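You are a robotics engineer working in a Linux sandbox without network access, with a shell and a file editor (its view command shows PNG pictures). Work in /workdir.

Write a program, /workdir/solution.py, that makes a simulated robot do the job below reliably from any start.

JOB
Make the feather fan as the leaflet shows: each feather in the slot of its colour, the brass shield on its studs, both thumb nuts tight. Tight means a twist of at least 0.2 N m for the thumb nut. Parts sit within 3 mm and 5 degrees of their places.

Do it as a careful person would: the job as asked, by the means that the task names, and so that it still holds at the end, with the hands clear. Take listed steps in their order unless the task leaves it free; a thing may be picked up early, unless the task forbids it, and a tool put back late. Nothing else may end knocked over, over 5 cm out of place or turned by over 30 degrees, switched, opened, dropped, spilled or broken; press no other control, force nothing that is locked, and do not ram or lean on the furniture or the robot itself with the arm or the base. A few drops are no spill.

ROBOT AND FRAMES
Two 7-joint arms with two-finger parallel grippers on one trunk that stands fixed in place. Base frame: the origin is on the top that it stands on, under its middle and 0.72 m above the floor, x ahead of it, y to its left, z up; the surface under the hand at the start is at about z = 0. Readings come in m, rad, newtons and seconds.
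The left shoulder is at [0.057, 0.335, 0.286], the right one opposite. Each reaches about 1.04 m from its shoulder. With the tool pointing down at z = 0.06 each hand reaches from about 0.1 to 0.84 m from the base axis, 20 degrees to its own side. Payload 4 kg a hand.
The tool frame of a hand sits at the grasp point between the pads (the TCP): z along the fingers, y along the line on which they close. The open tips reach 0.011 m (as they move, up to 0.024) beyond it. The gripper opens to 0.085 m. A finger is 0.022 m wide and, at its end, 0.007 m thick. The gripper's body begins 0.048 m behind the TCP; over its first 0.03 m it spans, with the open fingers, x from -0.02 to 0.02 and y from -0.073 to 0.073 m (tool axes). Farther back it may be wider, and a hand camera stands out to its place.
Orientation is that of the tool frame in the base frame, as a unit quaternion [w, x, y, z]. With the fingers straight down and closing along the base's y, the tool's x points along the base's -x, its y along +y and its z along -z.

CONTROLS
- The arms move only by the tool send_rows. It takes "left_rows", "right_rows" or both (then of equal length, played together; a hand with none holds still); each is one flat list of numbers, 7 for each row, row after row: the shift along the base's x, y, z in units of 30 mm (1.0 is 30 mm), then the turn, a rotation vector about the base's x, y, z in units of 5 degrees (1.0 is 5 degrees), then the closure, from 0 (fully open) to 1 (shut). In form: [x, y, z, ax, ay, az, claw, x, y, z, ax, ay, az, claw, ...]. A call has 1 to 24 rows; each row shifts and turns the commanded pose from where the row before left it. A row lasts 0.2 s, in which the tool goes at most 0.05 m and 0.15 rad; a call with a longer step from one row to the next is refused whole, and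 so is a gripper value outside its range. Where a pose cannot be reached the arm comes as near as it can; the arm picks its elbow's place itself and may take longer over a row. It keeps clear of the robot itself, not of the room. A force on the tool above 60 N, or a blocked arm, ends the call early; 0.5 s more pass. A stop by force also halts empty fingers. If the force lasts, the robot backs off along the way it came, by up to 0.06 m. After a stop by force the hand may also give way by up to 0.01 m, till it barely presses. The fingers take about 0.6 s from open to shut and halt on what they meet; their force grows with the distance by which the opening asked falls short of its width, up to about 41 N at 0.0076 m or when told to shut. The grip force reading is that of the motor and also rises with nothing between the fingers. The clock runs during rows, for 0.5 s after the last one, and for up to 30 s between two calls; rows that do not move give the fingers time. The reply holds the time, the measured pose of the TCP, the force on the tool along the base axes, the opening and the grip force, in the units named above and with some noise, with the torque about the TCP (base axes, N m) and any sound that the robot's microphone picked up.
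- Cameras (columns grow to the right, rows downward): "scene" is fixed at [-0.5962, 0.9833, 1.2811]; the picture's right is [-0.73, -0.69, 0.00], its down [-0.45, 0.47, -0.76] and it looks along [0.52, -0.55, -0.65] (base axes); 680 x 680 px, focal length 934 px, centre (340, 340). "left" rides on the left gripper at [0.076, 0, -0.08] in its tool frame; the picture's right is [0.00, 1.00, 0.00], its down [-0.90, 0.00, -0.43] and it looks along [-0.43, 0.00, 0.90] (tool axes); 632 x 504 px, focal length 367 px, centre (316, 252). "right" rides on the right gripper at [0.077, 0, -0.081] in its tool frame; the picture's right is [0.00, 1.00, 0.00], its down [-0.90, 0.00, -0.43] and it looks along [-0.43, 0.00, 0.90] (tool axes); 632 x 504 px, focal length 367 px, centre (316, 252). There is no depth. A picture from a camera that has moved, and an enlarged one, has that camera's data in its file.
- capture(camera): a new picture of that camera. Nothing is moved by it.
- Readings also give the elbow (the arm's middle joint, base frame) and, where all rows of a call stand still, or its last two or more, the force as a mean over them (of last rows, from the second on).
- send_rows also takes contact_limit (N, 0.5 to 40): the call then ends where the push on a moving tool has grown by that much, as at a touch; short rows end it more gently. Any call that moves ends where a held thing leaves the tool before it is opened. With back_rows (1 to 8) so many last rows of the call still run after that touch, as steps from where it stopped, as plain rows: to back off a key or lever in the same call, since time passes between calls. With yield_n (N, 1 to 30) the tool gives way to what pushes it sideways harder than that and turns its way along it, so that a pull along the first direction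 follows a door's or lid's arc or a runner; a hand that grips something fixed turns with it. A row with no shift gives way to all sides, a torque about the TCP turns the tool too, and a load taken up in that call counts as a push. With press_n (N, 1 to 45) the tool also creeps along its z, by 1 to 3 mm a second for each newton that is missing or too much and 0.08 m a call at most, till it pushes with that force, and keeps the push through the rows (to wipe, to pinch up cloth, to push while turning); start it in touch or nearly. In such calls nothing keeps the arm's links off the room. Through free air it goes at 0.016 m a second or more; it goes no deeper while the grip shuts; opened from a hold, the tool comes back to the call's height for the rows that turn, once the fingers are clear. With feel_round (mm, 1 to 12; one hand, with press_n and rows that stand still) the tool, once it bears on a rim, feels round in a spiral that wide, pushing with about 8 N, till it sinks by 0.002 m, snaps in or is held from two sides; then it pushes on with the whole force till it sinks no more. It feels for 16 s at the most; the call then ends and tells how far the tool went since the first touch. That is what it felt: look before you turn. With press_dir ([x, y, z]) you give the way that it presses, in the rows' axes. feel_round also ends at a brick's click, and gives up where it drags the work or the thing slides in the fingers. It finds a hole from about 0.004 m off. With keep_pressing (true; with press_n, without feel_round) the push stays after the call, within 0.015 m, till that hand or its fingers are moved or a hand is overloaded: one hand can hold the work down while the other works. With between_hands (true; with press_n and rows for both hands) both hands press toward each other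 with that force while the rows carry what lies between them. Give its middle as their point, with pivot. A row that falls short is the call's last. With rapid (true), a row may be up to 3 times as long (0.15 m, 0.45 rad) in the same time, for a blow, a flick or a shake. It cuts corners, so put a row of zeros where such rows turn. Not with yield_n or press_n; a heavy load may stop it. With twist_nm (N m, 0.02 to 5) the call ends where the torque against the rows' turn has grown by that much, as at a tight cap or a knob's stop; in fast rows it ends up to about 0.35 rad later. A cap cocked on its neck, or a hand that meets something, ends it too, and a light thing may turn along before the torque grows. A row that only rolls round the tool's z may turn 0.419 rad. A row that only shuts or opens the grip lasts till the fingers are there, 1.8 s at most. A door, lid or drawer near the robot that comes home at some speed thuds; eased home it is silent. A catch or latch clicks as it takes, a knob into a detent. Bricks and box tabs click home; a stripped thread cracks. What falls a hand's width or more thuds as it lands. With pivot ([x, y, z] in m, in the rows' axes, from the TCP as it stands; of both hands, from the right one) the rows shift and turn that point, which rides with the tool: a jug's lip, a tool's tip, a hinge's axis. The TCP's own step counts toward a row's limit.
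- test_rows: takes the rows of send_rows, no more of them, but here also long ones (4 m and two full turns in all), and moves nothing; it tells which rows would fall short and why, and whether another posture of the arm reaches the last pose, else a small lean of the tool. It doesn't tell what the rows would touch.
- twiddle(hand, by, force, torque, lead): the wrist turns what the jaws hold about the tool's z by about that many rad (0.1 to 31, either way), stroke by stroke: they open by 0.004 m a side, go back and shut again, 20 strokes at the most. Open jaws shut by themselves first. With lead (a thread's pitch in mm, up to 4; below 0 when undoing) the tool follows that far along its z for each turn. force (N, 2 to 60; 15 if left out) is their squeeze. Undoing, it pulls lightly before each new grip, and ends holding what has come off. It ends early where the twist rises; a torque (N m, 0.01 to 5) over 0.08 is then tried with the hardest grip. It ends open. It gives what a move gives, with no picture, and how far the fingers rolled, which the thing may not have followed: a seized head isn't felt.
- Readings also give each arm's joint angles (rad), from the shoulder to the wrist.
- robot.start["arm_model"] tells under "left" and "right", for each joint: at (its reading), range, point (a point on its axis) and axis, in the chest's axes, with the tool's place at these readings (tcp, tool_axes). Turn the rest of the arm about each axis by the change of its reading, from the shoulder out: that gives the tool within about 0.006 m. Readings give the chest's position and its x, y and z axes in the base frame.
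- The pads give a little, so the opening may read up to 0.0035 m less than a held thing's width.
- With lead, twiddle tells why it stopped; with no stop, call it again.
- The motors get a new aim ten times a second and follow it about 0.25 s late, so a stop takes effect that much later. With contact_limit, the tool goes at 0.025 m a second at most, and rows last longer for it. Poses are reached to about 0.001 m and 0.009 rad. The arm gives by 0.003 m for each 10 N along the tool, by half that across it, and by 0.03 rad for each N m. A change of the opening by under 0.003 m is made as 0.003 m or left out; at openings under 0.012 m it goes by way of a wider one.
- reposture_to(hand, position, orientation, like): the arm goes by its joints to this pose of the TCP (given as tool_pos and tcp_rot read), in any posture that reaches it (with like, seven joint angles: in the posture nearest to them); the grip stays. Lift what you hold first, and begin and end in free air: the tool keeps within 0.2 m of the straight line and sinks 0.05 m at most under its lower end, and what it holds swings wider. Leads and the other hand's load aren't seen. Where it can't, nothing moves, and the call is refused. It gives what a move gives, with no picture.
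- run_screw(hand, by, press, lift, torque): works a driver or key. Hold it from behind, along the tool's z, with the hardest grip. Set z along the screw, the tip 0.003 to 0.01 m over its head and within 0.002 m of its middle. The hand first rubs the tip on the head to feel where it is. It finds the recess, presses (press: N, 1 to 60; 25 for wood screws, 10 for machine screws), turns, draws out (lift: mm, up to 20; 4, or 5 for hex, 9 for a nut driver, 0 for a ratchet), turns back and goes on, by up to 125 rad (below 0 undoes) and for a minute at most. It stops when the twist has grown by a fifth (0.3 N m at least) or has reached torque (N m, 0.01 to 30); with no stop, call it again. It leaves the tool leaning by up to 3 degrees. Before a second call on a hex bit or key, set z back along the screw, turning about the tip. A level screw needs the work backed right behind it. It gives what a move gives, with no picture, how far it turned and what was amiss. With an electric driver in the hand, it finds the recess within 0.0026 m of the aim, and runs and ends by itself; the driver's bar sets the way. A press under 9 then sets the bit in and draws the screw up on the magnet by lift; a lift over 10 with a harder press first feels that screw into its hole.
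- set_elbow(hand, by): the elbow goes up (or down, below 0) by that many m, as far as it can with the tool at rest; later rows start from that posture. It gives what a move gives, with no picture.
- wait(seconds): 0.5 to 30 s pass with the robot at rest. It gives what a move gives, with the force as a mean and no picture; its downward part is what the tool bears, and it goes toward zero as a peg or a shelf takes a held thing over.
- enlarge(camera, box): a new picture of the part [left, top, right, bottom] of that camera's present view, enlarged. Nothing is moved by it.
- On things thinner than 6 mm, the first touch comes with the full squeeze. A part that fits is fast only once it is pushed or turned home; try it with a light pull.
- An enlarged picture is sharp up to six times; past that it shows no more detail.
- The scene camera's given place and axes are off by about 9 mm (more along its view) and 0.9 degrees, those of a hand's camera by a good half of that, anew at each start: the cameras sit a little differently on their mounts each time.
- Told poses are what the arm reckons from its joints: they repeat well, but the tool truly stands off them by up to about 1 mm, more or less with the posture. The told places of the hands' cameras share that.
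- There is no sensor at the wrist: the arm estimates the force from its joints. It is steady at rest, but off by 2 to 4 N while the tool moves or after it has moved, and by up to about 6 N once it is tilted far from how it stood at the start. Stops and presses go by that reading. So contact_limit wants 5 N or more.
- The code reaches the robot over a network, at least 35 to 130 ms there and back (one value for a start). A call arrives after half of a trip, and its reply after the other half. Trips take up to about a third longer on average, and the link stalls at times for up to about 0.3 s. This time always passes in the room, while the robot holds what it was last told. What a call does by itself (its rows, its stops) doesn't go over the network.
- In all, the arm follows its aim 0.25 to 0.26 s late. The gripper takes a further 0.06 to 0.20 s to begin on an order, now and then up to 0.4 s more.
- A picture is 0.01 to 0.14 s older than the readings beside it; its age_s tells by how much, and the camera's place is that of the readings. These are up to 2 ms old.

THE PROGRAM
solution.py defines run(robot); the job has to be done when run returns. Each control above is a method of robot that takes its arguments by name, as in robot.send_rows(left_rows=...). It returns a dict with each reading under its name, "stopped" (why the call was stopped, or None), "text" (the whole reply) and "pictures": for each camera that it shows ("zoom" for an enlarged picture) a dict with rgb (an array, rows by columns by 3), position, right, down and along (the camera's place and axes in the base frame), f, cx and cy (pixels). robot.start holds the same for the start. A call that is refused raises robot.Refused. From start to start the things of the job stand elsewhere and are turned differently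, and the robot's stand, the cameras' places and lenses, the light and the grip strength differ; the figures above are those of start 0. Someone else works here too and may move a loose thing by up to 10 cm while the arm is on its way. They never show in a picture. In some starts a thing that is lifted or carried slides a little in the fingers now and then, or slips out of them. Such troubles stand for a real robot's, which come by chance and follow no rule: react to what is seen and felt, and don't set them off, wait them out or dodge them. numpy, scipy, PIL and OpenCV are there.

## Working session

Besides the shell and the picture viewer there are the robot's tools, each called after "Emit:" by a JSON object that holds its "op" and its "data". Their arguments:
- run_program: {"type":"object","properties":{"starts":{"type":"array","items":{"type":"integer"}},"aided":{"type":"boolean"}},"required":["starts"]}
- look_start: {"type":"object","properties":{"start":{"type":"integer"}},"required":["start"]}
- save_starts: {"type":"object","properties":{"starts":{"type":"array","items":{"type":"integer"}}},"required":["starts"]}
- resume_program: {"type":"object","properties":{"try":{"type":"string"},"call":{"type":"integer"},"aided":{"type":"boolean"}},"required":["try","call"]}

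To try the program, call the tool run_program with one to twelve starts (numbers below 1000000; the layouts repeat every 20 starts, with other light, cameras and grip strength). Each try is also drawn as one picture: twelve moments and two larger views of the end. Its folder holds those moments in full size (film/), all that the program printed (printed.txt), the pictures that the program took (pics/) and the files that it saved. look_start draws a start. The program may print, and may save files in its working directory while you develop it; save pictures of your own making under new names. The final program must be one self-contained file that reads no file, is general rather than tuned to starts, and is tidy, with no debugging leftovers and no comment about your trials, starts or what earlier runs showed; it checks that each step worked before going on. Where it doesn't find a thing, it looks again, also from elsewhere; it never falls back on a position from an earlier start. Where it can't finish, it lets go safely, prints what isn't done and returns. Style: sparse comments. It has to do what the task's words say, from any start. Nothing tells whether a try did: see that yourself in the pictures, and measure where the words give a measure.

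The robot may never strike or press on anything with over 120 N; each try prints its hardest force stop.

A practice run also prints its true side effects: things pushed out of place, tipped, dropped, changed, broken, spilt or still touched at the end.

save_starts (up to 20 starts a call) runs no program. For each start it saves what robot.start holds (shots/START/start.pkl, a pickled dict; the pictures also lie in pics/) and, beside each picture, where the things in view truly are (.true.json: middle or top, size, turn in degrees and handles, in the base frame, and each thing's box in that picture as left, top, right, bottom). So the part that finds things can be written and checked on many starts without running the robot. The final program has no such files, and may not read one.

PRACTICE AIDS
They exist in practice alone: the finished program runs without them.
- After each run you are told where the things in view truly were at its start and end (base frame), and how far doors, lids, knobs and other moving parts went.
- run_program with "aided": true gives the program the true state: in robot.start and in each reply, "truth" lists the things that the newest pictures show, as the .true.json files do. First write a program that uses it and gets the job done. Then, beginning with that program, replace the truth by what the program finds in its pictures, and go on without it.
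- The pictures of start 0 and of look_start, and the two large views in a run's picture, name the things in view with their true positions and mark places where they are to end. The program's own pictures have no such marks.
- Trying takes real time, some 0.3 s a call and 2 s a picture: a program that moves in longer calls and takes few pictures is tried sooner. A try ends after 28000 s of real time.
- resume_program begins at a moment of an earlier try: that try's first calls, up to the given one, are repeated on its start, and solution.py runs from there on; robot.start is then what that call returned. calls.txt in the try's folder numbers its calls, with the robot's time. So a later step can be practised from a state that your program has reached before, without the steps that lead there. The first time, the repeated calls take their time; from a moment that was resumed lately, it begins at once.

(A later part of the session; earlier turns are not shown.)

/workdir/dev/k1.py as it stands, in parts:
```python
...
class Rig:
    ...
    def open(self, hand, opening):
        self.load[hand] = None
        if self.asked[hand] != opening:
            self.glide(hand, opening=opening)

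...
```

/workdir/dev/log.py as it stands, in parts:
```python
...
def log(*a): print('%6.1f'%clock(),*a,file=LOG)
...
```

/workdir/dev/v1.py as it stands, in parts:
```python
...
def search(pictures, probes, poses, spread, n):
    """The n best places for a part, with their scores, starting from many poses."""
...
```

Emit:
{"op": "run_program", "data": {"starts": [36,37,38,39,40,41,42], "aided": true}}

```text
start 36: the program ran to its end; ended at 1319 s after 430 calls; force stops 0; side effects: none; picture: runs/021_start36/film.png
truly, at the start (base frame, m): marble fan foot middle [0.31, 0.085, 0.045], turned -90.0 degrees; red feather middle [0.3, 0.389, 0.098], turned -90.0 degrees; green feather middle [0.38, 0.419, 0.098], turned -90.0 degrees; brown feather middle [0.3, 0.265, 0.098], turned -90.0 degrees; brown feather middle [0.38, 0.295, 0.098], turned -90.0 degrees; green feather middle [0.38, 0.357, 0.098], turned -90.0 degrees; red feather middle [0.3, 0.327, 0.098], turned -90.0 degrees; yellow feather middle [0.38, -0.265, 0.076], turned -90.0 degrees; blue feather middle [0.3, -0.235, 0.076], turned -90.0 degrees; white feather middle [0.38, -0.327, 0.076], turned -90.0 degrees; blue feather middle [0.3, -0.359, 0.076], turned -90.0 degrees; yellow feather middle [0.3, -0.297, 0.076], turned -90.0 degrees; brass shield middle [0.215, -0.29, 0.044], turned -90.0 degrees; thumb nut middle [0.215, 0.27, 0.016], turned -90.0 degrees; thumb nut middle [0.215, 0.34, 0.016], turned -90.0 degrees; feather fan leaflet middle [0.595, -0.3, 0.133], turned -90.0 degrees
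truly, at the end (base frame, m): marble fan foot middle [0.311, 0.097, 0.045], turned -90.0 degrees; red feather middle [0.359, 0.003, 0.111], turned -90.0 degrees; green feather middle [0.361, 0.158, 0.132], turned -90.0 degrees; brown feather middle [0.364, 0.121, 0.144], turned -90.0 degrees; brown feather middle [0.364, 0.073, 0.144], turned -90.0 degrees; green feather middle [0.357, 0.036, 0.132], turned -90.0 degrees; red feather middle [0.301, 0.339, 0.098], turned -90.0 degrees; yellow feather middle [0.382, -0.251, 0.076], turned -90.0 degrees; blue feather middle [0.302, -0.224, 0.076], turned -90.0 degrees; white feather middle [0.382, -0.315, 0.076], turned -90.0 degrees; blue feather middle [0.302, -0.348, 0.076], turned -90.0 degrees; yellow feather middle [0.302, -0.286, 0.076], turned -90.0 degrees; brass shield middle [0.217, -0.279, 0.044], turned -90.0 degrees; thumb nut middle [0.216, 0.281, 0.016], turned -90.0 degrees; thumb nut middle [0.216, 0.351, 0.016], turned -90.0 degrees; blue duster middle [0.587, 0.42, 0.018], its own corners [[0.578, 0.432, 0.001], [0.553, 0.339, 0.001], [0.671, 0.402, 0.001], [0.605, 0.533, 0.001]], 28% lying open
the part slipped in the left hand
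the red feather is not where it should be
a red feather is not to be found
a red feather is not to be found
a red feather is not to be found
a red feather is not to be found
ok False

start 37: the program ran to its end; ended at 783 s after 432 calls; force stops 0; side effects: none; picture: runs/021_start37/film.png
truly, at the start (base frame, m): marble fan foot middle [0.31, 0.085, 0.045], turned -90.0 degrees; red feather middle [0.3, 0.389, 0.098], turned -90.0 degrees; green feather middle [0.38, 0.419, 0.098], turned -90.0 degrees; brown feather middle [0.3, 0.265, 0.098], turned -90.0 degrees; brown feather middle [0.38, 0.295, 0.098], turned -90.0 degrees; green feather middle [0.38, 0.357, 0.098], turned -90.0 degrees; red feather middle [0.3, 0.327, 0.098], turned -90.0 degrees; yellow feather middle [0.38, -0.265, 0.076], turned -90.0 degrees; blue feather middle [0.3, -0.235, 0.076], turned -90.0 degrees; white feather middle [0.38, -0.327, 0.076], turned -90.0 degrees; blue feather middle [0.3, -0.359, 0.076], turned -90.0 degrees; yellow feather middle [0.3, -0.297, 0.076], turned -90.0 degrees; brass shield middle [0.215, -0.29, 0.044], turned -90.0 degrees; thumb nut middle [0.215, 0.27, 0.016], turned -90.0 degrees; thumb nut middle [0.215, 0.34, 0.016], turned -90.0 degrees; feather fan leaflet middle [0.595, -0.3, 0.133], turned -90.0 degrees
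truly, at the end (base frame, m): marble fan foot middle [0.31, 0.085, 0.045], turned -90.0 degrees; red feather middle [0.36, -0.009, 0.111], turned -90.0 degrees; green feather middle [0.357, 0.146, 0.132], turned -90.0 degrees; brown feather middle [0.361, 0.109, 0.144], turned -90.0 degrees; brown feather middle [0.355, 0.061, 0.144], turned -90.0 degrees; green feather middle [0.355, 0.024, 0.132], turned -90.0 degrees; red feather middle [0.363, 0.179, 0.111], turned -90.0 degrees; yellow feather middle [0.329, 0.15, 0.104], turned -90.0 degrees; blue feather middle [0.328, 0.121, 0.119], turned -90.0 degrees; white feather middle [0.332, 0.088, 0.124], turned -90.0 degrees; blue feather middle [0.328, 0.049, 0.119], turned -90.0 degrees; yellow feather middle [0.329, 0.02, 0.104], turned -90.0 degrees; brass shield middle [0.215, -0.29, 0.044], turned -90.0 degrees; thumb nut middle [0.214, 0.27, 0.016], turned -90.0 degrees; thumb nut middle [0.214, 0.34, 0.016], turned -90.0 degrees; feather board middle [0.33, 0.0, 0.016], turned -90.0 degrees
ok True

start 38: the program ran to its end; ended at 1569 s after 548 calls; force stops 0; side effects: none; picture: runs/021_start38/film.png
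truly, at the start (base frame, m): marble fan foot middle [0.31, 0.085, 0.045], turned -90.0 degrees; red feather middle [0.3, 0.389, 0.098], turned -90.0 degrees; green feather middle [0.38, 0.419, 0.098], turned -90.0 degrees; brown feather middle [0.3, 0.265, 0.098], turned -90.0 degrees; brown feather middle [0.38, 0.295, 0.098], turned -90.0 degrees; green feather middle [0.38, 0.357, 0.098], turned -90.0 degrees; red feather middle [0.3, 0.327, 0.098], turned -90.0 degrees; yellow feather middle [0.38, -0.265, 0.076], turned -90.0 degrees; blue feather middle [0.3, -0.235, 0.076], turned -90.0 degrees; white feather middle [0.38, -0.327, 0.076], turned -90.0 degrees; blue feather middle [0.3, -0.359, 0.076], turned -90.0 degrees; yellow feather middle [0.3, -0.297, 0.076], turned -90.0 degrees; brass shield middle [0.215, -0.29, 0.044], turned -90.0 degrees; thumb nut middle [0.215, 0.27, 0.016], turned -90.0 degrees; thumb nut middle [0.215, 0.34, 0.016], turned -90.0 degrees; feather board middle [0.33, 0.0, 0.016], turned -90.0 degrees
truly, at the end (base frame, m): marble fan foot middle [0.31, 0.085, 0.045], turned -90.0 degrees; red feather middle [0.357, -0.009, 0.111], turned -90.0 degrees; green feather middle [0.356, 0.024, 0.132], turned -90.0 degrees; brown feather middle [0.359, 0.109, 0.144], turned -90.0 degrees; brown feather middle [0.355, 0.061, 0.144], turned -90.0 degrees; green feather middle [0.358, 0.146, 0.132], turned -90.0 degrees; red feather middle [0.363, 0.179, 0.111], turned -90.0 degrees; yellow feather middle [0.3, 0.267, 0.076], turned -90.0 degrees; blue feather middle [0.3, -0.235, 0.076], turned -90.0 degrees; white feather middle [0.38, -0.327, 0.076], turned -90.0 degrees; blue feather middle [0.3, -0.359, 0.076], turned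 -90.0 degrees; yellow feather middle [0.3, -0.297, 0.076], turned -90.0 degrees; brass shield middle [0.215, -0.29, 0.044], turned -90.0 degrees; thumb nut middle [0.215, 0.27, 0.016], turned -90.0 degrees; thumb nut middle [0.215, 0.34, 0.016], turned -90.0 degrees; feather board middle [0.33, 0.0, 0.016], turned -90.0 degrees
the yellow feather is not where it should be
a yellow feather is not to be found
a yellow feather is not to be found
a yellow feather is not to be found
a yellow feather is not to be found
a yellow feather is not to be found
ok False

start 39: the program ran to its end; ended at 719 s after 315 calls; force stops 0; side effects: none; picture: runs/021_start39/film.png
truly, at the start (base frame, m): marble fan foot middle [0.31, 0.085, 0.045], turned -90.0 degrees; red feather middle [0.3, 0.389, 0.098], turned -90.0 degrees; green feather middle [0.38, 0.419, 0.098], turned -90.0 degrees; brown feather middle [0.3, 0.265, 0.098], turned -90.0 degrees; brown feather middle [0.38, 0.295, 0.098], turned -90.0 degrees; green feather middle [0.38, 0.357, 0.098], turned -90.0 degrees; red feather middle [0.3, 0.327, 0.098], turned -90.0 degrees; yellow feather middle [0.38, -0.265, 0.076], turned -90.0 degrees; blue feather middle [0.3, -0.235, 0.076], turned -90.0 degrees; white feather middle [0.38, -0.327, 0.076], turned -90.0 degrees; blue feather middle [0.3, -0.359, 0.076], turned -90.0 degrees; yellow feather middle [0.3, -0.297, 0.076], turned -90.0 degrees; brass shield middle [0.215, -0.29, 0.044], turned -90.0 degrees; thumb nut middle [0.215, 0.27, 0.016], turned -90.0 degrees; thumb nut middle [0.215, 0.34, 0.016], turned -90.0 degrees; feather fan leaflet middle [0.595, -0.3, 0.133], turned -90.0 degrees
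truly, at the end (base frame, m): marble fan foot middle [0.31, 0.085, 0.045], turned -90.0 degrees; red feather middle [0.363, -0.009, 0.111], turned -90.0 degrees; green feather middle [0.356, 0.146, 0.132], turned -90.0 degrees; brown feather middle [0.363, 0.109, 0.144], turned -90.0 degrees; brown feather middle [0.355, 0.061, 0.144], turned -90.0 degrees; green feather middle [0.363, 0.023, 0.132], turned -90.0 degrees; red feather middle [0.363, 0.179, 0.111], turned -90.0 degrees; yellow feather middle [0.38, -0.266, 0.076], turned -90.0 degrees; blue feather middle [0.301, -0.234, 0.076], turned -90.0 degrees; white feather middle [0.38, -0.328, 0.076], turned -90.0 degrees; blue feather middle [0.3, -0.36, 0.076], turned -90.0 degrees; yellow feather middle [0.321, -0.006, 0.035], turned -147.0 degrees; brass shield middle [0.215, -0.29, 0.044], turned -90.0 degrees; thumb nut middle [0.215, 0.27, 0.016], turned -90.0 degrees; thumb nut middle [0.215, 0.34, 0.016], turned -90.0 degrees; feather board middle [0.33, -0.001, 0.016], turned -90.0 degrees
the left arm finds no way to [ 0.3 -0.3  0.1]
the yellow feather is not where it should be
the left hand missed its grip
the yellow feather lies out of reach
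the right hand missed its grip
the yellow feather lies out of reach
ok False

start 40: the program ran to its end; ended at 504 s after 191 calls; force stops 0; side effects: none; picture: runs/021_start40/film.png
truly, at the start (base frame, m): marble fan foot middle [0.31, 0.085, 0.045], turned -90.0 degrees; red feather middle [0.3, 0.389, 0.098], turned -90.0 degrees; green feather middle [0.38, 0.419, 0.098], turned -90.0 degrees; brown feather middle [0.3, 0.265, 0.098], turned -90.0 degrees; brown feather middle [0.38, 0.295, 0.098], turned -90.0 degrees; green feather middle [0.38, 0.357, 0.098], turned -90.0 degrees; red feather middle [0.3, 0.327, 0.098], turned -90.0 degrees; yellow feather middle [0.38, -0.265, 0.076], turned -90.0 degrees; blue feather middle [0.3, -0.235, 0.076], turned -90.0 degrees; white feather middle [0.38, -0.327, 0.076], turned -90.0 degrees; blue feather middle [0.3, -0.359, 0.076], turned -90.0 degrees; yellow feather middle [0.3, -0.297, 0.076], turned -90.0 degrees; brass shield middle [0.215, -0.29, 0.044], turned -90.0 degrees; thumb nut middle [0.215, 0.27, 0.016], turned -90.0 degrees; thumb nut middle [0.215, 0.34, 0.016], turned -90.0 degrees; feather fan leaflet middle [0.602, -0.293, 0.133], turned -90.0 degrees
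truly, at the end (base frame, m): marble fan foot middle [0.31, 0.086, 0.045], turned -90.0 degrees; red feather middle [0.3, 0.389, 0.098], turned -90.0 degrees; green feather middle [0.38, 0.419, 0.098], turned -90.0 degrees; brown feather middle [0.3, 0.265, 0.098], turned -90.0 degrees; brown feather middle [0.38, 0.295, 0.098], turned -90.0 degrees; green feather middle [0.38, 0.357, 0.098], turned -90.0 degrees; red feather middle [0.3, 0.327, 0.098], turned -90.0 degrees; yellow feather middle [0.38, -0.265, 0.076], turned -90.0 degrees; blue feather middle [0.3, -0.235, 0.076], turned -90.0 degrees; white feather middle [0.38, -0.327, 0.076], turned -90.0 degrees; blue feather middle [0.3, -0.359, 0.076], turned -90.0 degrees; yellow feather middle [0.3, -0.297, 0.076], turned -90.0 degrees; brass shield middle [0.283, 0.087, 0.057], turned -91.0 degrees; thumb nut middle [0.215, 0.27, 0.016], turned -90.0 degrees; thumb nut middle [0.271, 0.018, 0.04], turned -130.0 degrees; blue duster middle [0.587, 0.42, 0.018], its own corners [[0.578, 0.432, 0.001], [0.553, 0.339, 0.001], [0.671, 0.401, 0.001], [0.606, 0.533, 0.001]], 28% lying open
ok True

start 41: the program ran to its end; ended at 538 s after 211 calls; force stops 0; side effects: none; picture: runs/021_start41/film.png
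truly, at the start (base frame, m): marble fan foot middle [0.31, 0.085, 0.045], turned -90.0 degrees; red feather middle [0.3, 0.389, 0.098], turned -90.0 degrees; green feather middle [0.38, 0.419, 0.098], turned -90.0 degrees; brown feather middle [0.3, 0.265, 0.098], turned -90.0 degrees; brown feather middle [0.38, 0.295, 0.098], turned -90.0 degrees; green feather middle [0.38, 0.357, 0.098], turned -90.0 degrees; red feather middle [0.3, 0.327, 0.098], turned -90.0 degrees; yellow feather middle [0.38, -0.265, 0.076], turned -90.0 degrees; blue feather middle [0.3, -0.235, 0.076], turned -90.0 degrees; white feather middle [0.38, -0.327, 0.076], turned -90.0 degrees; blue feather middle [0.3, -0.359, 0.076], turned -90.0 degrees; yellow feather middle [0.3, -0.297, 0.076], turned -90.0 degrees; brass shield middle [0.215, -0.29, 0.044], turned -90.0 degrees; thumb nut middle [0.215, 0.27, 0.016], turned -90.0 degrees; thumb nut middle [0.215, 0.34, 0.016], turned -90.0 degrees; feather fan leaflet middle [0.606, -0.311, 0.133], turned -90.0 degrees
truly, at the end (base frame, m): marble fan foot middle [0.31, 0.086, 0.045], turned -90.0 degrees; red feather middle [0.3, 0.389, 0.098], turned -90.0 degrees; green feather middle [0.38, 0.419, 0.098], turned -90.0 degrees; brown feather middle [0.3, 0.265, 0.098], turned -90.0 degrees; brown feather middle [0.38, 0.295, 0.098], turned -90.0 degrees; green feather middle [0.38, 0.357, 0.098], turned -90.0 degrees; red feather middle [0.3, 0.327, 0.098], turned -90.0 degrees; yellow feather middle [0.38, -0.265, 0.076], turned -90.0 degrees; blue feather middle [0.3, -0.235, 0.076], turned -90.0 degrees; white feather middle [0.38, -0.327, 0.076], turned -90.0 degrees; blue feather middle [0.3, -0.359, 0.076], turned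 -90.0 degrees; yellow feather middle [0.3, -0.297, 0.076], turned -90.0 degrees; brass shield middle [0.283, 0.085, 0.057], turned -90.0 degrees; thumb nut middle [0.272, 0.154, 0.04], turned -98.0 degrees; thumb nut middle [0.215, 0.34, 0.016], turned -90.0 degrees; blue duster middle [0.587, 0.42, 0.018], its own corners [[0.578, 0.432, 0.001], [0.553, 0.339, 0.001], [0.671, 0.402, 0.001], [0.605, 0.533, 0.001]], 28% lying open
the part slipped in the left hand
ok True

start 42: the program ran to its end; ended at 554 s after 233 calls; force stops 0; side effects: none; picture: runs/021_start42/film.png
truly, at the start (base frame, m): marble fan foot middle [0.31, 0.085, 0.045], turned -90.0 degrees; red feather middle [0.3, 0.389, 0.098], turned -90.0 degrees; green feather middle [0.38, 0.419, 0.098], turned -90.0 degrees; brown feather middle [0.3, 0.265, 0.098], turned -90.0 degrees; brown feather middle [0.38, 0.295, 0.098], turned -90.0 degrees; green feather middle [0.38, 0.357, 0.098], turned -90.0 degrees; red feather middle [0.3, 0.327, 0.098], turned -90.0 degrees; yellow feather middle [0.38, -0.265, 0.076], turned -90.0 degrees; blue feather middle [0.3, -0.235, 0.076], turned -90.0 degrees; white feather middle [0.38, -0.327, 0.076], turned -90.0 degrees; blue feather middle [0.3, -0.359, 0.076], turned -90.0 degrees; yellow feather middle [0.3, -0.297, 0.076], turned -90.0 degrees; brass shield middle [0.215, -0.29, 0.044], turned -90.0 degrees; thumb nut middle [0.215, 0.27, 0.016], turned -90.0 degrees; thumb nut middle [0.215, 0.34, 0.016], turned -90.0 degrees; feather board middle [0.33, 0.0, 0.016], turned -90.0 degrees
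truly, at the end (base frame, m): marble fan foot middle [0.31, 0.085, 0.045], turned -90.0 degrees; red feather middle [0.3, 0.389, 0.098], turned -90.0 degrees; green feather middle [0.38, 0.419, 0.098], turned -90.0 degrees; brown feather middle [0.3, 0.265, 0.098], turned -90.0 degrees; brown feather middle [0.38, 0.295, 0.098], turned -90.0 degrees; green feather middle [0.38, 0.357, 0.098], turned -90.0 degrees; red feather middle [0.3, 0.327, 0.098], turned -90.0 degrees; yellow feather middle [0.38, -0.265, 0.076], turned -90.0 degrees; blue feather middle [0.3, -0.235, 0.076], turned -90.0 degrees; white feather middle [0.38, -0.327, 0.076], turned -90.0 degrees; blue feather middle [0.3, -0.359, 0.076], turned -90.0 degrees; yellow feather middle [0.3, -0.297, 0.076], turned -90.0 degrees; brass shield middle [0.283, 0.085, 0.057], turned -90.0 degrees; thumb nut middle [0.215, 0.27, 0.016], turned -90.0 degrees; thumb nut middle [0.272, 0.017, 0.04], turned -125.0 degrees; blue duster middle [0.587, 0.42, 0.018], its own corners [[0.578, 0.432, 0.001], [0.553, 0.339, 0.001], [0.671, 0.402, 0.001], [0.605, 0.533, 0.001]], 28% lying open
the part slipped in the left hand
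ok True
```

```bash
cd /workdir/dev; for s in 40 41 42; do grep -h " T \|nut gap\|MISHAP\|felt\|^ *[0-9.]* #" ../runs/021_start$s/log.txt | sed 's/  */ /g' | cut -c1-330 | tail -n +$([ $s = 40 ] && echo 7 || echo 1) | awk -v s=$s 's==40 || !/ T 0/ {print; next} {print substr($0,1,200)}'; echo; done
```

```text
 268.3 nut gap 5.2 [([0.272, 0.017, 0.045], -22.0, 0)]
 325.9 nut gap 3.5 [([0.272, 0.017, 0.043], 61.0, 0)]
 383.8 nut gap 1.6 [([0.271, 0.018, 0.041], 141.0, 0)]
 415.6 nut gap 1.0 [([0.271, 0.018, 0.04], -128.0, 0)]
 419.7 T before [(-128.0, 0.04)]
 432.5 T 0.2 the twist at the wrist rose to the torque asked for | clock: 432.5 left_tool_pos: [0.3404, 0.5199, 0.34] left_tcp_rot: [0.154, 0.693, 0.688, -0.152] left_force: [0.6, -0.5, 0.7] left_mean force: [0.61, -0.55, 0.69] left_ft_torque: [0.04, -0.03, 0.14] left_opening: 0.0406 left_grasp_force: 0.1 left_joint angles: [-0.
 433.6 T after [(-128.0, 0.04)]
 438.3 T before [(-128.0, 0.04)]
 451.2 T 0.3 the twist at the wrist rose to the torque asked for | clock: 451.2 left_tool_pos: [0.3404, 0.5198, 0.34] left_tcp_rot: [0.154, 0.693, 0.688, -0.152] left_force: [0.8, -0.6, 0.6] left_mean force: [0.78, -0.58, 0.65] left_ft_torque: [0.05, 0.0, 0.14] left_opening: 0.0406 left_grasp_force: 0.1 left_joint angles: [-0.52
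 452.2 T after [(-129.0, 0.04)]
 457.1 T before [(-129.0, 0.04)]
 471.0 T 0.4 None | clock: 471.0 left_tool_pos: [0.3404, 0.5199, 0.34] left_tcp_rot: [0.154, 0.693, 0.688, -0.152] left_force: [0.8, -0.5, 0.7] left_mean force: [0.81, -0.55, 0.67] left_ft_torque: [0.05, 0.01, 0.12] left_opening: 0.0406 left_grasp_force: 0.0 left_joint angles: [-0.522, 0.295, 0.456, 1.518, -0.37, 1.726, -0.569] 
 472.0 T after [(-130.0, 0.04)]
 477.6 T before [(-130.0, 0.04)]
 483.9 T 0.6 None | clock: 483.9 left_tool_pos: [0.3404, 0.5199, 0.34] left_tcp_rot: [0.154, 0.693, 0.688, -0.152] left_force: [0.7, -0.6, 0.7] left_mean force: [0.74, -0.59, 0.65] left_ft_torque: [0.06, 0.0, 0.14] left_opening: 0.0406 left_grasp_force: 0.0 left_joint angles: [-0.522, 0.295, 0.456, 1.518, -0.37, 1.726, -0.569] l
 484.9 T after [(-130.0, 0.04)]
 486.3 # let_go call 183 real 654

 95.2 # fit_shield call 35 real 109
 131.9 MISHAP fetch the part slipped in the left hand [0.0, 0.0852]
 131.9 # let_go call 46 real 143
 135.8 # follow_foot call 48 real 146
 151.7 # fit_shield call 52 real 159
 209.7 # start_nut call 80 real 218
 255.5 felt [272.2 153.8 53.7 1. -0.6 9.4]
 258.4 nut gap 6.2 [([0.272, 0.153, 0.046], -79.0, 0)]
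 258.4 # tighten call 100 real 273
 259.6 nut gap 5.8 [([0.272, 0.153, 0.046], -79.0, 0)]
 315.7 nut gap 4.0 [([0.272, 0.153, 0.045], -3.0, 0)]
 374.9 nut gap 2.6 [([0.272, 0.154, 0.043], 75.0, 0)]
 429.6 nut gap 1.2 [([0.272, 0.154, 0.041], 153.0, 0)]
 460.2 nut gap 0.2 [([0.272, 0.154, 0.04], -92.0, 0)]
 464.0 T before [(-92.0, 0.04)]
 476.8 T 0.2 the twist at the wrist rose to the torque asked for | clock: 476.8 left_tool_pos: [0.34, 0.5202, 0.3403] left_tcp_rot: [0.154, 0.691, 0.69, -0.152] left_force: [1.5, -0.3, -1.6] left_mean
 477.8 T after [(-88.0, 0.04)]
 482.1 T before [(-88.0, 0.04)]
 494.2 T 0.3 the twist at the wrist rose to the torque asked for | clock: 494.2 left_tool_pos: [0.34, 0.5202, 0.3402] left_tcp_rot: [0.154, 0.691, 0.69, -0.152] left_force: [1.4, -0.4, -1.6] left_mean
 495.2 T after [(-90.0, 0.04)]
 499.5 T before [(-90.0, 0.04)]
 512.4 T 0.4 the twist at the wrist rose to the torque asked for | clock: 512.4 left_tool_pos: [0.34, 0.5202, 0.3403] left_tcp_rot: [0.154, 0.691, 0.69, -0.152] left_force: [1.3, -0.2, -1.6] left_mean
 513.4 T after [(-97.0, 0.04)]
 518.0 T before [(-97.0, 0.04)]
 524.2 T 0.6 None | clock: 524.2 left_tool_pos: [0.34, 0.5202, 0.3402] left_tcp_rot: [0.154, 0.691, 0.69, -0.152] left_force: [1.3, -0.1, -1.5] left_mean force: [1.31, -0.16, -1.56] left_ft_torque: [-
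 525.2 T after [(-98.0, 0.04)]
 526.6 # let_go call 204 real 679

 96.2 # fit_shield call 35 real 106
 130.7 MISHAP fetch the part slipped in the left hand [0.0, 0.0851]
 130.7 # let_go call 46 real 136
 134.8 # follow_foot call 48 real 140
 150.8 # fit_shield call 52 real 152
 165.3 MISHAP go the right arm finds no way to [ 0.1 -0.3 0.3] [0.0161, 0.0851]
 215.1 # start_nut call 99 real 220
 268.5 felt [272.2 17.9 54.6 1.1 -0.6 -20.2]
 271.1 nut gap 7.0 [([0.272, 0.017, 0.046], -105.0, 0)]
 271.1 # tighten call 121 real 292
 272.2 nut gap 7.7 [([0.272, 0.017, 0.046], -105.0, 0)]
 328.7 nut gap 5.5 [([0.272, 0.017, 0.045], -21.0, 0)]
 383.7 nut gap 4.4 [([0.272, 0.017, 0.043], 70.0, 0)]
 438.1 nut gap 2.6 [([0.272, 0.017, 0.041], 160.0, 0)]
 470.8 nut gap 1.8 [([0.272, 0.017, 0.04], -122.0, 0)]
 475.0 T before [(-122.0, 0.04)]
 487.6 T 0.2 the twist at the wrist rose to the torque asked for | clock: 487.6 left_tool_pos: [0.3401, 0.5199, 0.34] left_tcp_rot: [0.153, 0.69, 0.691, -0.152] left_force: [-0.8, -0.1, 1.3] left_mean
 488.7 T after [(-122.0, 0.04)]
 493.2 T before [(-122.0, 0.04)]
 505.6 T 0.3 the twist at the wrist rose to the torque asked for | clock: 505.6 left_tool_pos: [0.34, 0.5199, 0.34] left_tcp_rot: [0.153, 0.69, 0.691, -0.152] left_force: [-0.8, -0.3, 1.2] left_mean f
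 506.6 T after [(-122.0, 0.04)]
 511.4 T before [(-122.0, 0.04)]
 523.8 T 0.4 the twist at the wrist rose to the torque asked for | clock: 523.8 left_tool_pos: [0.3401, 0.5199, 0.34] left_tcp_rot: [0.153, 0.69, 0.691, -0.152] left_force: [-0.8, -0.2, 1.2] left_mean
 524.7 T after [(-124.0, 0.04)]
 529.5 T before [(-124.0, 0.04)]
 535.1 T 0.6 None | clock: 535.1 left_tool_pos: [0.3401, 0.5199, 0.34] left_tcp_rot: [0.153, 0.69, 0.691, -0.152] left_force: [-0.8, -0.2, 1.2] left_mean force: [-0.8, -0.2, 1.23] left_ft_torque: [-0.
 536.1 T after [(-125.0, 0.04)]
 537.4 # let_go call 225 real 696
```

```bash
cd /workdir/dev
for s in 40 41 42; do sed -n '/# fit_shield/,/# start_nut/p' ../runs/021_start$s/log.txt | sed 's/  */ /g' | cut -c1-190; echo; done; sed -n 36,48p ../runs/021_start41/calls.txt | cut -c1-250
```

```text
 97.2 # fit_shield call 35 real 112
 122.3 align 16 fetch<fit_shield 0.51 [ 0.1 0.2 -0.7 -0. 0.1 0.4]
 126.5 align 17 fetch<fit_shield 0.43 [-0.7 -0.2 0.6 0.3 -0. 0.1]
 134.5 fetched shield left (-30, 8) 0.0179
 134.5 route left 2 0.33 m 1.0 rad x 0.22-0.28 z<0.14 q6 1.2 0.5
 139.1 align 18 refit<fit_shield 0.51 [-0.7 0.2 -0.2 -0.2 1. -0.3]
 139.1 align 19 refit<fit_shield 0.52 [-0. 0. 0. 0. 0.1 -0. ]
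 139.1 align 20 sight_studs<fit_shield 0.30 [ 0. 0.1 0. 0. 0. -0. ]
 140.8 align 21 refit<fit_shield 0.50 [ 0.6 -0.3 0.2 -0.1 -0. -0. ]
 144.4 stop {'contact_limit': 7} stopped in row 7 ( F [-1.7, 0.9, -0.8] o 0.0179
 149.7 align 22 fit_shield<persist 0.47 [-0.2 0. 1.9 0.5 0.2 -0.2]
 149.7 # start_nut call 57 real 166

 95.2 # fit_shield call 35 real 109
 120.2 align 15 fetch<fit_shield 0.49 [ 1.1 0.2 -2.2 0.2 -0.1 0.2]
 124.5 align 16 fetch<fit_shield 0.41 [-0.1 -0.4 0.1 0.1 0.1 0.3]
 128.7 stop {} stopped in row 13 (left hand): the held thing left the tool; the commanded pose is now the F [1.1, -0.8, 0.2] o 0.0
 131.9 MISHAP fetch the part slipped in the left hand [0.0, 0.0852]
 131.9 # let_go call 46 real 143
 135.8 # follow_foot call 48 real 146
 151.7 search find_foot<sight_dots green [('0.95', 310, 86, 0)]
 151.7 align 17 sight_dots<follow_foot 0.54 [-0.3 -0.2 0.2 0.1 -0.2 -0.3]
 151.7 # fit_shield call 52 real 159
 163.2 search find_shield<seek brass [('0.94', 217, -235, 17), ('0.70', 232, -236, 17)]
 163.2 align 18 seek<fetch 0.58 [-0.1 -0.3 1. 0. -1.2 -0.3]
 184.7 align 19 fetch<fit_shield 0.38 [ 1.6 -0.2 -0.3 -0.2 -0.4 1.5]
 189.0 align 20 fetch<fit_shield 0.36 [ 0.2 0.2 0.3 -0.3 -0.2 0.8]
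 196.2 fetched shield left (-15, 8) 0.0171
 196.2 route left 2 0.27 m 0.7 rad x 0.23-0.28 z<0.14 q6 0.9 0.5
 199.7 align 21 refit<fit_shield 0.56 [ 0.7 -0.2 0.7 0.3 0.9 0.5]
 199.7 align 22 refit<fit_shield 0.56 [-0. -0.1 -0. -0. 0.1 -0. ]
 199.7 align 23 sight_studs<fit_shield 0.28 [ 0.3 0.3 -0. 0. 0. 0. ]
 201.3 align 24 refit<fit_shield 0.49 [ 0.1 0.2 -0.2 -0. 0. -0.1]
 204.7 stop {'contact_limit': 7} stopped in row 7 ( F [0.9, 1.1, -1.8] o 0.0171
 209.7 align 25 fit_shield<persist 0.48 [ 0. -0.3 0.9 0.3 0.1 -0.2]
 209.7 # start_nut call 80 real 218

 96.2 # fit_shield call 35 real 106
 120.5 align 15 fetch<fit_shield 0.47 [-0.4 0.6 0.2 -0.2 -0.1 -0.4]
 124.6 align 16 fetch<fit_shield 0.38 [ 1.1 -0. 0.3 0.1 0.2 0.1]
 129.1 stop {} stopped in row 6 (left hand): the held thing left the tool; the commanded pose is now the F [-1.6, -1.8, -1.0] o 0.0
 130.7 MISHAP fetch the part slipped in the left hand [0.0, 0.0851]
 130.7 # let_go call 46 real 136
 134.8 # follow_foot call 48 real 140
 150.8 search find_foot<sight_dots green [('0.95', 310, 86, 0)]
 150.8 align 17 sight_dots<follow_foot 0.55 [-0.3 0. 0.5 0.1 -0.1 -0.2]
 150.8 # fit_shield call 52 real 152
 160.4 REFUSED reposture_to it found no way there; nothing moved [0.43, -0.58, -0.08, 2.36, -0.04, 1.36, 2.66] [-0.38, 0.19, -0.92, 1.99, -0.05, 1.37, 2.6]
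 162.5 REFUSED reposture_to it found no way there; nothing moved [0.43, -0.58, -0.08, 2.36, -0.04, 1.36, 2.66] [0.06, -0.19, -0.48, 2.17, -0.04, 1.37, 2.61]
 164.0 REFUSED reposture_to it found no way there; nothing moved [0.43, -0.58, -0.08, 2.36, -0.04, 1.36, 2.66] [0.3, -0.38, -0.24, 2.27, -0.03, 1.36, 2.61]
 164.0 REFUSED reposture_to it found no way there; nothing moved [0.54, -0.58, -0.04, 2.36, -0.02, 1.36, 2.58] [0.3, -0.38, -0.24, 2.27, -0.03, 1.36, 2.61]
 165.3 REFUSED reposture_to it found no way there; nothing moved [0.54, -0.58, -0.04, 2.36, -0.02, 1.36, 2.58] [0.45, -0.48, -0.12, 2.31, -0.02, 1.36, 2.57]
 165.3 REFUSED reposture_to it found no way there; nothing moved [0.5, -0.53, -0.08, 2.34, -0.02, 1.36, 2.57] [0.45, -0.48, -0.12, 2.31, -0.02, 1.36, 2.57]
 165.3 REFUSED reposture_to it found no way there; nothing moved [0.54, -0.58, -0.04, 2.36, -0.02, 1.36, 2.57] [0.45, -0.48, -0.12, 2.31, -0.02, 1.36, 2.57]
 165.3 REFUSED reposture_to it found no way there; nothing moved [0.5, -0.53, -0.08, 2.34, -0.02, 1.36, 2.57] [0.45, -0.48, -0.12, 2.31, -0.02, 1.36, 2.57]
 165.3 REFUSED reposture_to it found no way there; nothing moved [0.48, -0.5, -0.1, 2.33, -0.02, 1.36, 2.57] [0.45, -0.48, -0.12, 2.31, -0.02, 1.36, 2.57]
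 165.3 REFUSED reposture_to it found no way there; nothing moved [1.02, -0.59, 0.13, 2.36, 0.07, 1.37, 2.21] [0.45, -0.48, -0.12, 2.31, -0.02, 1.36, 2.57]
 165.3 REFUSED reposture_to it found no way there; nothing moved [0.74, -0.54, 0.0, 2.34, 0.03, 1.36, 2.39] [0.45, -0.48, -0.12, 2.31, -0.02, 1.36, 2.57]
 165.3 REFUSED reposture_to it found no way there; nothing moved [0.6, -0.51, -0.06, 2.33, 0.0, 1.36, 2.48] [0.45, -0.48, -0.12, 2.31, -0.02, 1.36, 2.57]
 165.3 REFUSED reposture_to it found no way there; nothing moved [1.04, -0.59, 0.13, 2.36, 0.08, 1.37, 2.2] [0.45, -0.48, -0.12, 2.31, -0.02, 1.36, 2.57]
 165.3 REFUSED reposture_to it found no way there; nothing moved [0.75, -0.54, 0.01, 2.34, 0.03, 1.36, 2.39] [0.45, -0.48, -0.12, 2.31, -0.02, 1.36, 2.57]
 165.3 REFUSED reposture_to it found no way there; nothing moved [0.6, -0.51, -0.06, 2.33, 0.0, 1.36, 2.48] [0.45, -0.48, -0.12, 2.31, -0.02, 1.36, 2.57]
 165.3 MISHAP go the right arm finds no way to [ 0.1 -0.3 0.3] [0.0161, 0.0851]
 170.6 search find_shield<seek brass [('0.93', 208, -287, 18), ('0.71', 224, -286, 18)]
 170.6 align 18 seek<fetch 0.55 [ 0.1 -0.5 0.5 0.1 0.3 -0.1]
 189.1 align 19 fetch<fit_shield 0.48 [-0.9 -0.2 0.7 -0.3 -0.1 -0.4]
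 193.3 align 20 fetch<fit_shield 0.37 [1.2 0.3 0.5 0.2 0.2 0. ]
 200.6 fetched shield left (-30, 8) 0.018
 200.6 route left 2 0.32 m 0.9 rad x 0.22-0.27 z<0.15 q6 1.2 0.5
 204.9 align 21 refit<fit_shield 0.50 [ 0.2 0.3 -0.2 -0.2 0.4 0.3]
 204.9 align 22 refit<fit_shield 0.50 [ 0.1 0.2 0.1 0.1 -0.4 0.1]
 204.9 align 23 sight_studs<fit_shield 0.20 [-0.5 -0.2 0. 0. 0. -0. ]
 206.6 align 24 refit<fit_shield 0.42 [ 0.1 0.2 -0.1 0.2 -0.3 0. ]
 209.9 stop {'contact_limit': 7} stopped in row 7 ( F [-2.0, -1.1, -2.5] o 0.018
 215.1 align 25 fit_shield<persist 0.41 [ 1. -0.1 2.2 0.5 0.5 -0.3]
 215.1 # start_nut call 99 real 220

36 110.4 s reposture_to
37 111.8 s send_rows
38 116.4 s reposture_to
39 120.2 s reposture_to
40 120.2 s enlarge
41 124.5 s send_rows
42 124.5 s enlarge
43 125.8 s send_rows
44 127.5 s send_rows
45 128.7 s send_rows
46 131.9 s send_rows
47 132.9 s send_rows
48 135.8 s send_rows
```

```bash
cd /workdir/dev; cat > lg.py <<'E'
import sys,re
run,a,b=sys.argv[1],float(sys.argv[2]),float(sys.argv[3]); skip=sys.argv[4] if len(sys.argv)>4 else 'xxxx'
for l in open('/workdir/runs/%s/log.txt'%run):
    l=re.sub(' +',' ',l.strip()).replace("{'contact_limit': ",'L').replace('} stopped in','').replace('true-est ','').replace('[ ','[')
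    try: t=float(l.split()[0])
    except: t=a
    if a<=t<=b and not re.search(skip,l): print(l[:170])
E
for s in 36 37 38 39; do echo == $s; python lg.py 021_start$s 0 9999 | grep "induced\|rock\|IN u\|MISHAP\|stop L10\|stop {" | awk '{t=$1; $1=""; if($0~/induced/) printf "\n%s",t; printf "%s |",substr($0,1,($0~/MISHAP/)?60:18)}' | cut -c1-420; echo; done
```

```text
== 36

142.4 induced (7, 1) | rock from 8.2 | rocked to -1.0 [1 | IN u=-1.2 |
184.7 induced (-7, -1) | stop L10 row 7 (  | rock from 10.8 | rocked to 0.1 [5. | IN u=0.1 |
221.3 induced (4, -2) | stop L10 row 7 (  | IN u=0.0 |
251.3 induced (0, 0) | IN u=-0.9 | MISHAP draw the part slipped in the left hand [0.0057, 0.08 |
332.9 induced (5, 0) | rock from 5.6 | rocked to 0.0 [-1 | IN u=-0.1 | MISHAP sight_collar the red feather is not where it should  | MISHAP recover a red feather is not to be found [0.0256, 0. | MISHAP recover a red feather is not to be found [0.0315, 0. | MISHAP recover a red feather is not to be found [0.0376, 0. | MISHAP recover a red feather is not to be found [0.0437, 0. |

== 37

144.4 induced (-7, -1) | rock from 9.5 | rocked to 6.8 [-0 | rock from 9.8 | rocked to 7.8 [-1 | rock from 5.8 | rocked to -1.0 [0 | IN u=-1.1 |
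215.0 induced (4, -2) | stop L10 row 9 (  | IN u=2.0 |
246.8 induced (0, 0) | IN u=-1.6 |
271.6 induced (5, 0) | rock from 4.2 | rocked to -1.3 [- | IN u=-1.4 |
306.7 induced (-5, 0) | IN u=-1.9 |
332.7 induced (0, 3) | stop L10 row 9 (  | IN u=-3.1 |
386.4 induced (0, -3) | stop L10 row 6 (  | stop L10 row 6 (  | stop L10 row 6 (  | IN u=1.3 |
437.1 induced (7, 1) | rock from 5.9 | rocked to -1.0 [4 | IN u=-1.0 |
485.7 induced (-7, -1) | rock from 14.8 | rocked to 12.8 [4 | stop L10 row 7 (  | rock from 14.1 | rocked to 2.0 [3. | IN u=0.4 |
546.8 induced (4, -2) | IN u=0.3 |
591.4 induced (0, 0) | IN u=-0.7 |
629.8 induced (5, 0) | rock from 12.2 | rocked to -0.3 [- | IN u=-0.2 |
676.8 induced (-5, 0) | rock from 6.5 | rocked to -0.9 [- | IN u=-0.9 |
723.1 induced (0, 3) | rock from 4.4 | rocked to -1.6 [- | IN u=-1.5 |
764.3 induced (0, -3) | stop L10 row 6 (  | IN u=0.4 |

== 38

142.1 induced (4, -2) | IN u=0.1 |
178.7 induced (0, 0) | IN u=-1.2 |
205.0 induced (5, 0) | IN u=1.3 |
229.2 induced (-5, 0) | rock from 6.7 | rocked to -1.4 [5 | IN u=-1.5 |
262.8 induced (0, 3) | IN u=-1.9 |
288.8 induced (0, -3) | stop L10 row 6 (  | stop L10 row 6 (  | stop L10 row 7 (  | IN u=0.8 |
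349.9 induced (7, 1) | stop L10 row 8 (  | stop L10 row 7 (  | rock from 9.6 | rocked to -0.6 [1 | IN u=-0.6 | MISHAP sight_collar the yellow feather is not where it shou | MISHAP recover a yellow feather is not to be found [0.0151, | MISHAP recover a yellow feather is not to be found [0.0213, | MISHAP recover a yellow feather is not to be found [0.0273, | MISHAP recover a yellow feather is not to be found [0.0332, |

== 39

179.3 induced (0, 0) | IN u=-1.0 |
210.8 induced (5, 0) | rock from 2.2 | rocked to -2.0 [- | IN u=-2.1 |
242.0 induced (-5, 0) | rock from 9.3 | rocked to -1.5 [6 | IN u=-1.6 |
271.9 induced (0, 3) | stop L10 row 9 (  | IN u=-2.9 |
303.8 induced (0, -3) | IN u=0.4 |
330.0 induced (7, 1) | rock from 9.7 | rocked to 4.0 [-6 | IN u=-0.4 | MISHAP go the left arm finds no way to [0.3 -0.3 0.1] [0.02 | stop { row 1 (lef |
442.5 induced (-7, -1) | rock from 13.7 | rocked to 11.7 [- | rock from 12.4 | rocked to 11.5 [1 | IN u=-1.8 | MISHAP sight_collar the yellow feather is not where it shou | MISHAP seize_feather the left hand missed its grip [0.0, 0. | MISHAP pick_up the yellow feather lies out of reach [0.0158 | MISHAP seize_feather the right hand missed its grip [0.0158 | MISHAP pick_up the yellow feather lies out of reach [0.0158 |
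```

```bash
cd /workdir/dev; python lg.py 021_start36 262 520 "route|find_feather|sight_tang" | head -50; echo; python lg.py 021_start38 385 520 "route|sight_tang" | head -24
```

```text
264.2 align 49 sight_collar<deliver 0.47 [0.4 -0.7 -3. 0. 0. -0. ]
264.2 share 0.97 brown
264.2 DONE [2.9 5.5 -1.9] yaw -90.0 tilt 12
264.2 ## green [377.0, 418.0] -> 24 left (-105, 42) call 134 real 361
271.2 align 50 sight_collar<transfer 0.33 [3. 0.3 -0.4 0. 0. 0. ]
271.2 share 0.91 green
274.9 seized left (-105, 42) 0.0115 21.9
276.5 stop L6 row 4 ( F [-3.6, 1.8, 0.9] o 0.0057
277.8 MISHAP draw the part slipped in the left hand [0.0057, 0.0853]
277.8 # let_go call 142 real 380
281.7 # follow_foot call 144 real 384
292.1 search find_foot<sight_dots green [('0.87', 311, 84, 1)]
292.1 align 51 sight_dots<follow_foot 0.54 [0.1 0.1 -0.2 -0.1 -0.4 -0.3]
292.1 # fill call 148 real 393
292.1 # recover call 148 real 393
312.4 search find_standing<recover green [('0.86', 378, 421, 32), ('0.49', 483, 435, 32), ('0.42', 503, 428, 32), ('0.41', 387, 402, 32)]
312.4 align 52 recover<fill 0.27 [1. 0.8 0.6 -1.6 -0.4 -3.5]
312.4 # adopt call 156 real 412
312.4 ## green [380.0, 418.0] -> 24 left (-105, 42) call 156 real 415
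324.3 align 53 sight_collar<transfer 0.31 [0.4 1. -0.3 0. 0. 0. ]
324.3 share 0.87 green
327.8 seized left (-105, 42) 0.0115 22.3
332.9 induced (5, 0)
335.3 align 58 sight_socket<insert 0.33 [-1.9 0.3 0.4 0. 0. 0. ]
335.3 held [2.5 9.3 -1.4] yaw -90.0 tilt 30 o 0.0115
339.1 stop L9 row 6 ( F [-0.7, -0.3, 1.5] o 0.0115
340.8 rock from 5.6
345.2 rocked to 0.0 [-1.7, 2.8, 6.2]
346.1 IN u=-0.1
350.5 align 59 sight_collar<deliver 0.27 [-0.9 0.3 -4. 0. 0. -0. ]
350.5 share 0.94 green
350.5 DONE [0.5 16.5 3.2] yaw -90.0 tilt 28
350.5 ## red [299.0, 328.0] -> 40 left (-165, 30) call 177 real 471
355.2 align 60 sight_collar<transfer 0.08 [0.9 -2.1 -0. 0. 0. 0. ]
355.2 MISHAP sight_collar the red feather is not where it should be [0.0195, 0.0853]
355.2 # let_go call 181 real 476
359.2 # follow_foot call 183 real 480
369.8 search find_foot<sight_dots green [('0.85', 312, 96, 1)]
369.8 align 61 sight_dots<follow_foot 0.55 [0.3 -0. -0.1 -0.2 -0.2 -0.2]
369.8 # fill call 187 real 490
369.8 # recover call 187 real 490
391.7 search find_standing<recover red [('0.90', 300, 340, 32), ('0.47', 385, 361, 32), ('0.44', 297, 362, 32), ('0.44', 384, 318, 32)]
438.9 search find_standing<recover red [('0.32', 358, 55, 32), ('0.23', 375, 50, 32), ('0.18', 517, -124, 32), ('0.17', 379, -8, 32)]
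471.6 search find_standing<recover red [('0.89', 301, 339, 32), ('0.49', 369, 393, 32), ('0.49', 357, 42, 32), ('0.47', 300, 402, 32)]
471.6 align 62 recover<fill 0.11 [0.3 -1. 0. 0.7 -0.4 -1.4]
471.6 align 63 recover<fill 0.15 [-1.4 -2.8 2.9 -2.2 2. -3.2]
471.6 align 64 recover<fill 0.12 [-0.2 0.7 -0.8 -1.7 -0.1 0.2]
471.6 align 65 recover<fill 0.11 [-1.5 -0.9 -0.5 0.2 1.9 -0.2]
471.6 align 66 recover<fill 0.15 [1.9 -1.2 1.8 -1.1 -2.7 0.1]
471.6 align 67 recover<fill 0.15 [-0.7 -0.9 2.8 -0.7 -0.1 -3.5]

389.2 align 80 sight_collar<transfer 0.22 [-3.1 0.3 -0.2 0. 0. 0. ]
389.2 share 0.00 yellow
389.2 MISHAP sight_collar the yellow feather is not where it should be [0.0151, 0.0205]
389.2 # let_go call 215 real 539
393.2 # follow_foot call 217 real 542
397.0 search find_foot<sight_dots green [('0.33', 308, 85, 0)]
397.0 # fill call 219 real 546
397.0 # recover call 219 real 546
422.4 search find_standing<recover yellow [('0.70', 302, 269, 32), ('0.46', 211, 330, 32), ('0.37', 212, 267, 32), ('0.37', 307, 298, 32)]
422.4 search find_feather<recover yellow [('0.40', 207, 352, 28), ('0.39', 192, 298, 34), ('0.38', 189, 403, 2), ('0.37', 189, 391, 22), ('0.37', 187, 415, 7), ('0.37', 2
473.0 search find_standing<recover yellow [('0.59', 304, -294, 32), ('0.49', 202, -289, 32), ('0.47', 433, -589, 32), ('0.47', 231, -274, 32)]
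473.0 search find_feather<recover yellow [('0.60', 408, -546, 84), ('0.59', 421, -576, 51), ('0.58', 465, -616, 19), ('0.56', 375, -569, 55), ('0.56', 398, -595, 32), ('0
473.0 align 81 recover<fill 0.08 [0.4 0. -0.1 0.1 0.2 -0.1]
473.0 align 82 recover<fill 0.10 [0.5 0.7 -1.3 2.8 -0.8 1.1]
473.0 align 83 recover<fill 0.12 [0.1 -0.2 0. 0. 0.4 -0.2]
473.0 align 84 recover<fill 0.12 [-0.4 0.8 0.3 1.2 -0.1 0.8]
473.0 align 85 recover<fill 0.09 [-0.4 2.2 -0.7 2.4 0.3 -1. ]
473.0 align 86 recover<fill 0.09 [-0.6 0.7 0.5 1.2 -1. 0.7]
503.4 search examine<recover yellow [('0.01', 382, -575, 61)]
503.4 align 87 examine<recover 0.04 [0.9 -1.1 2. 0.4 1.4 3.4]
503.4 align 88 examine<recover 0.04 [0.1 0.1 0.3 0. 0.1 0.3]
503.4 examined [384.3 -575.9 60.7 4.3 88.7 -18.2] [-57.1 243.7 -194.4] yaw -90.0 tilt 0
```

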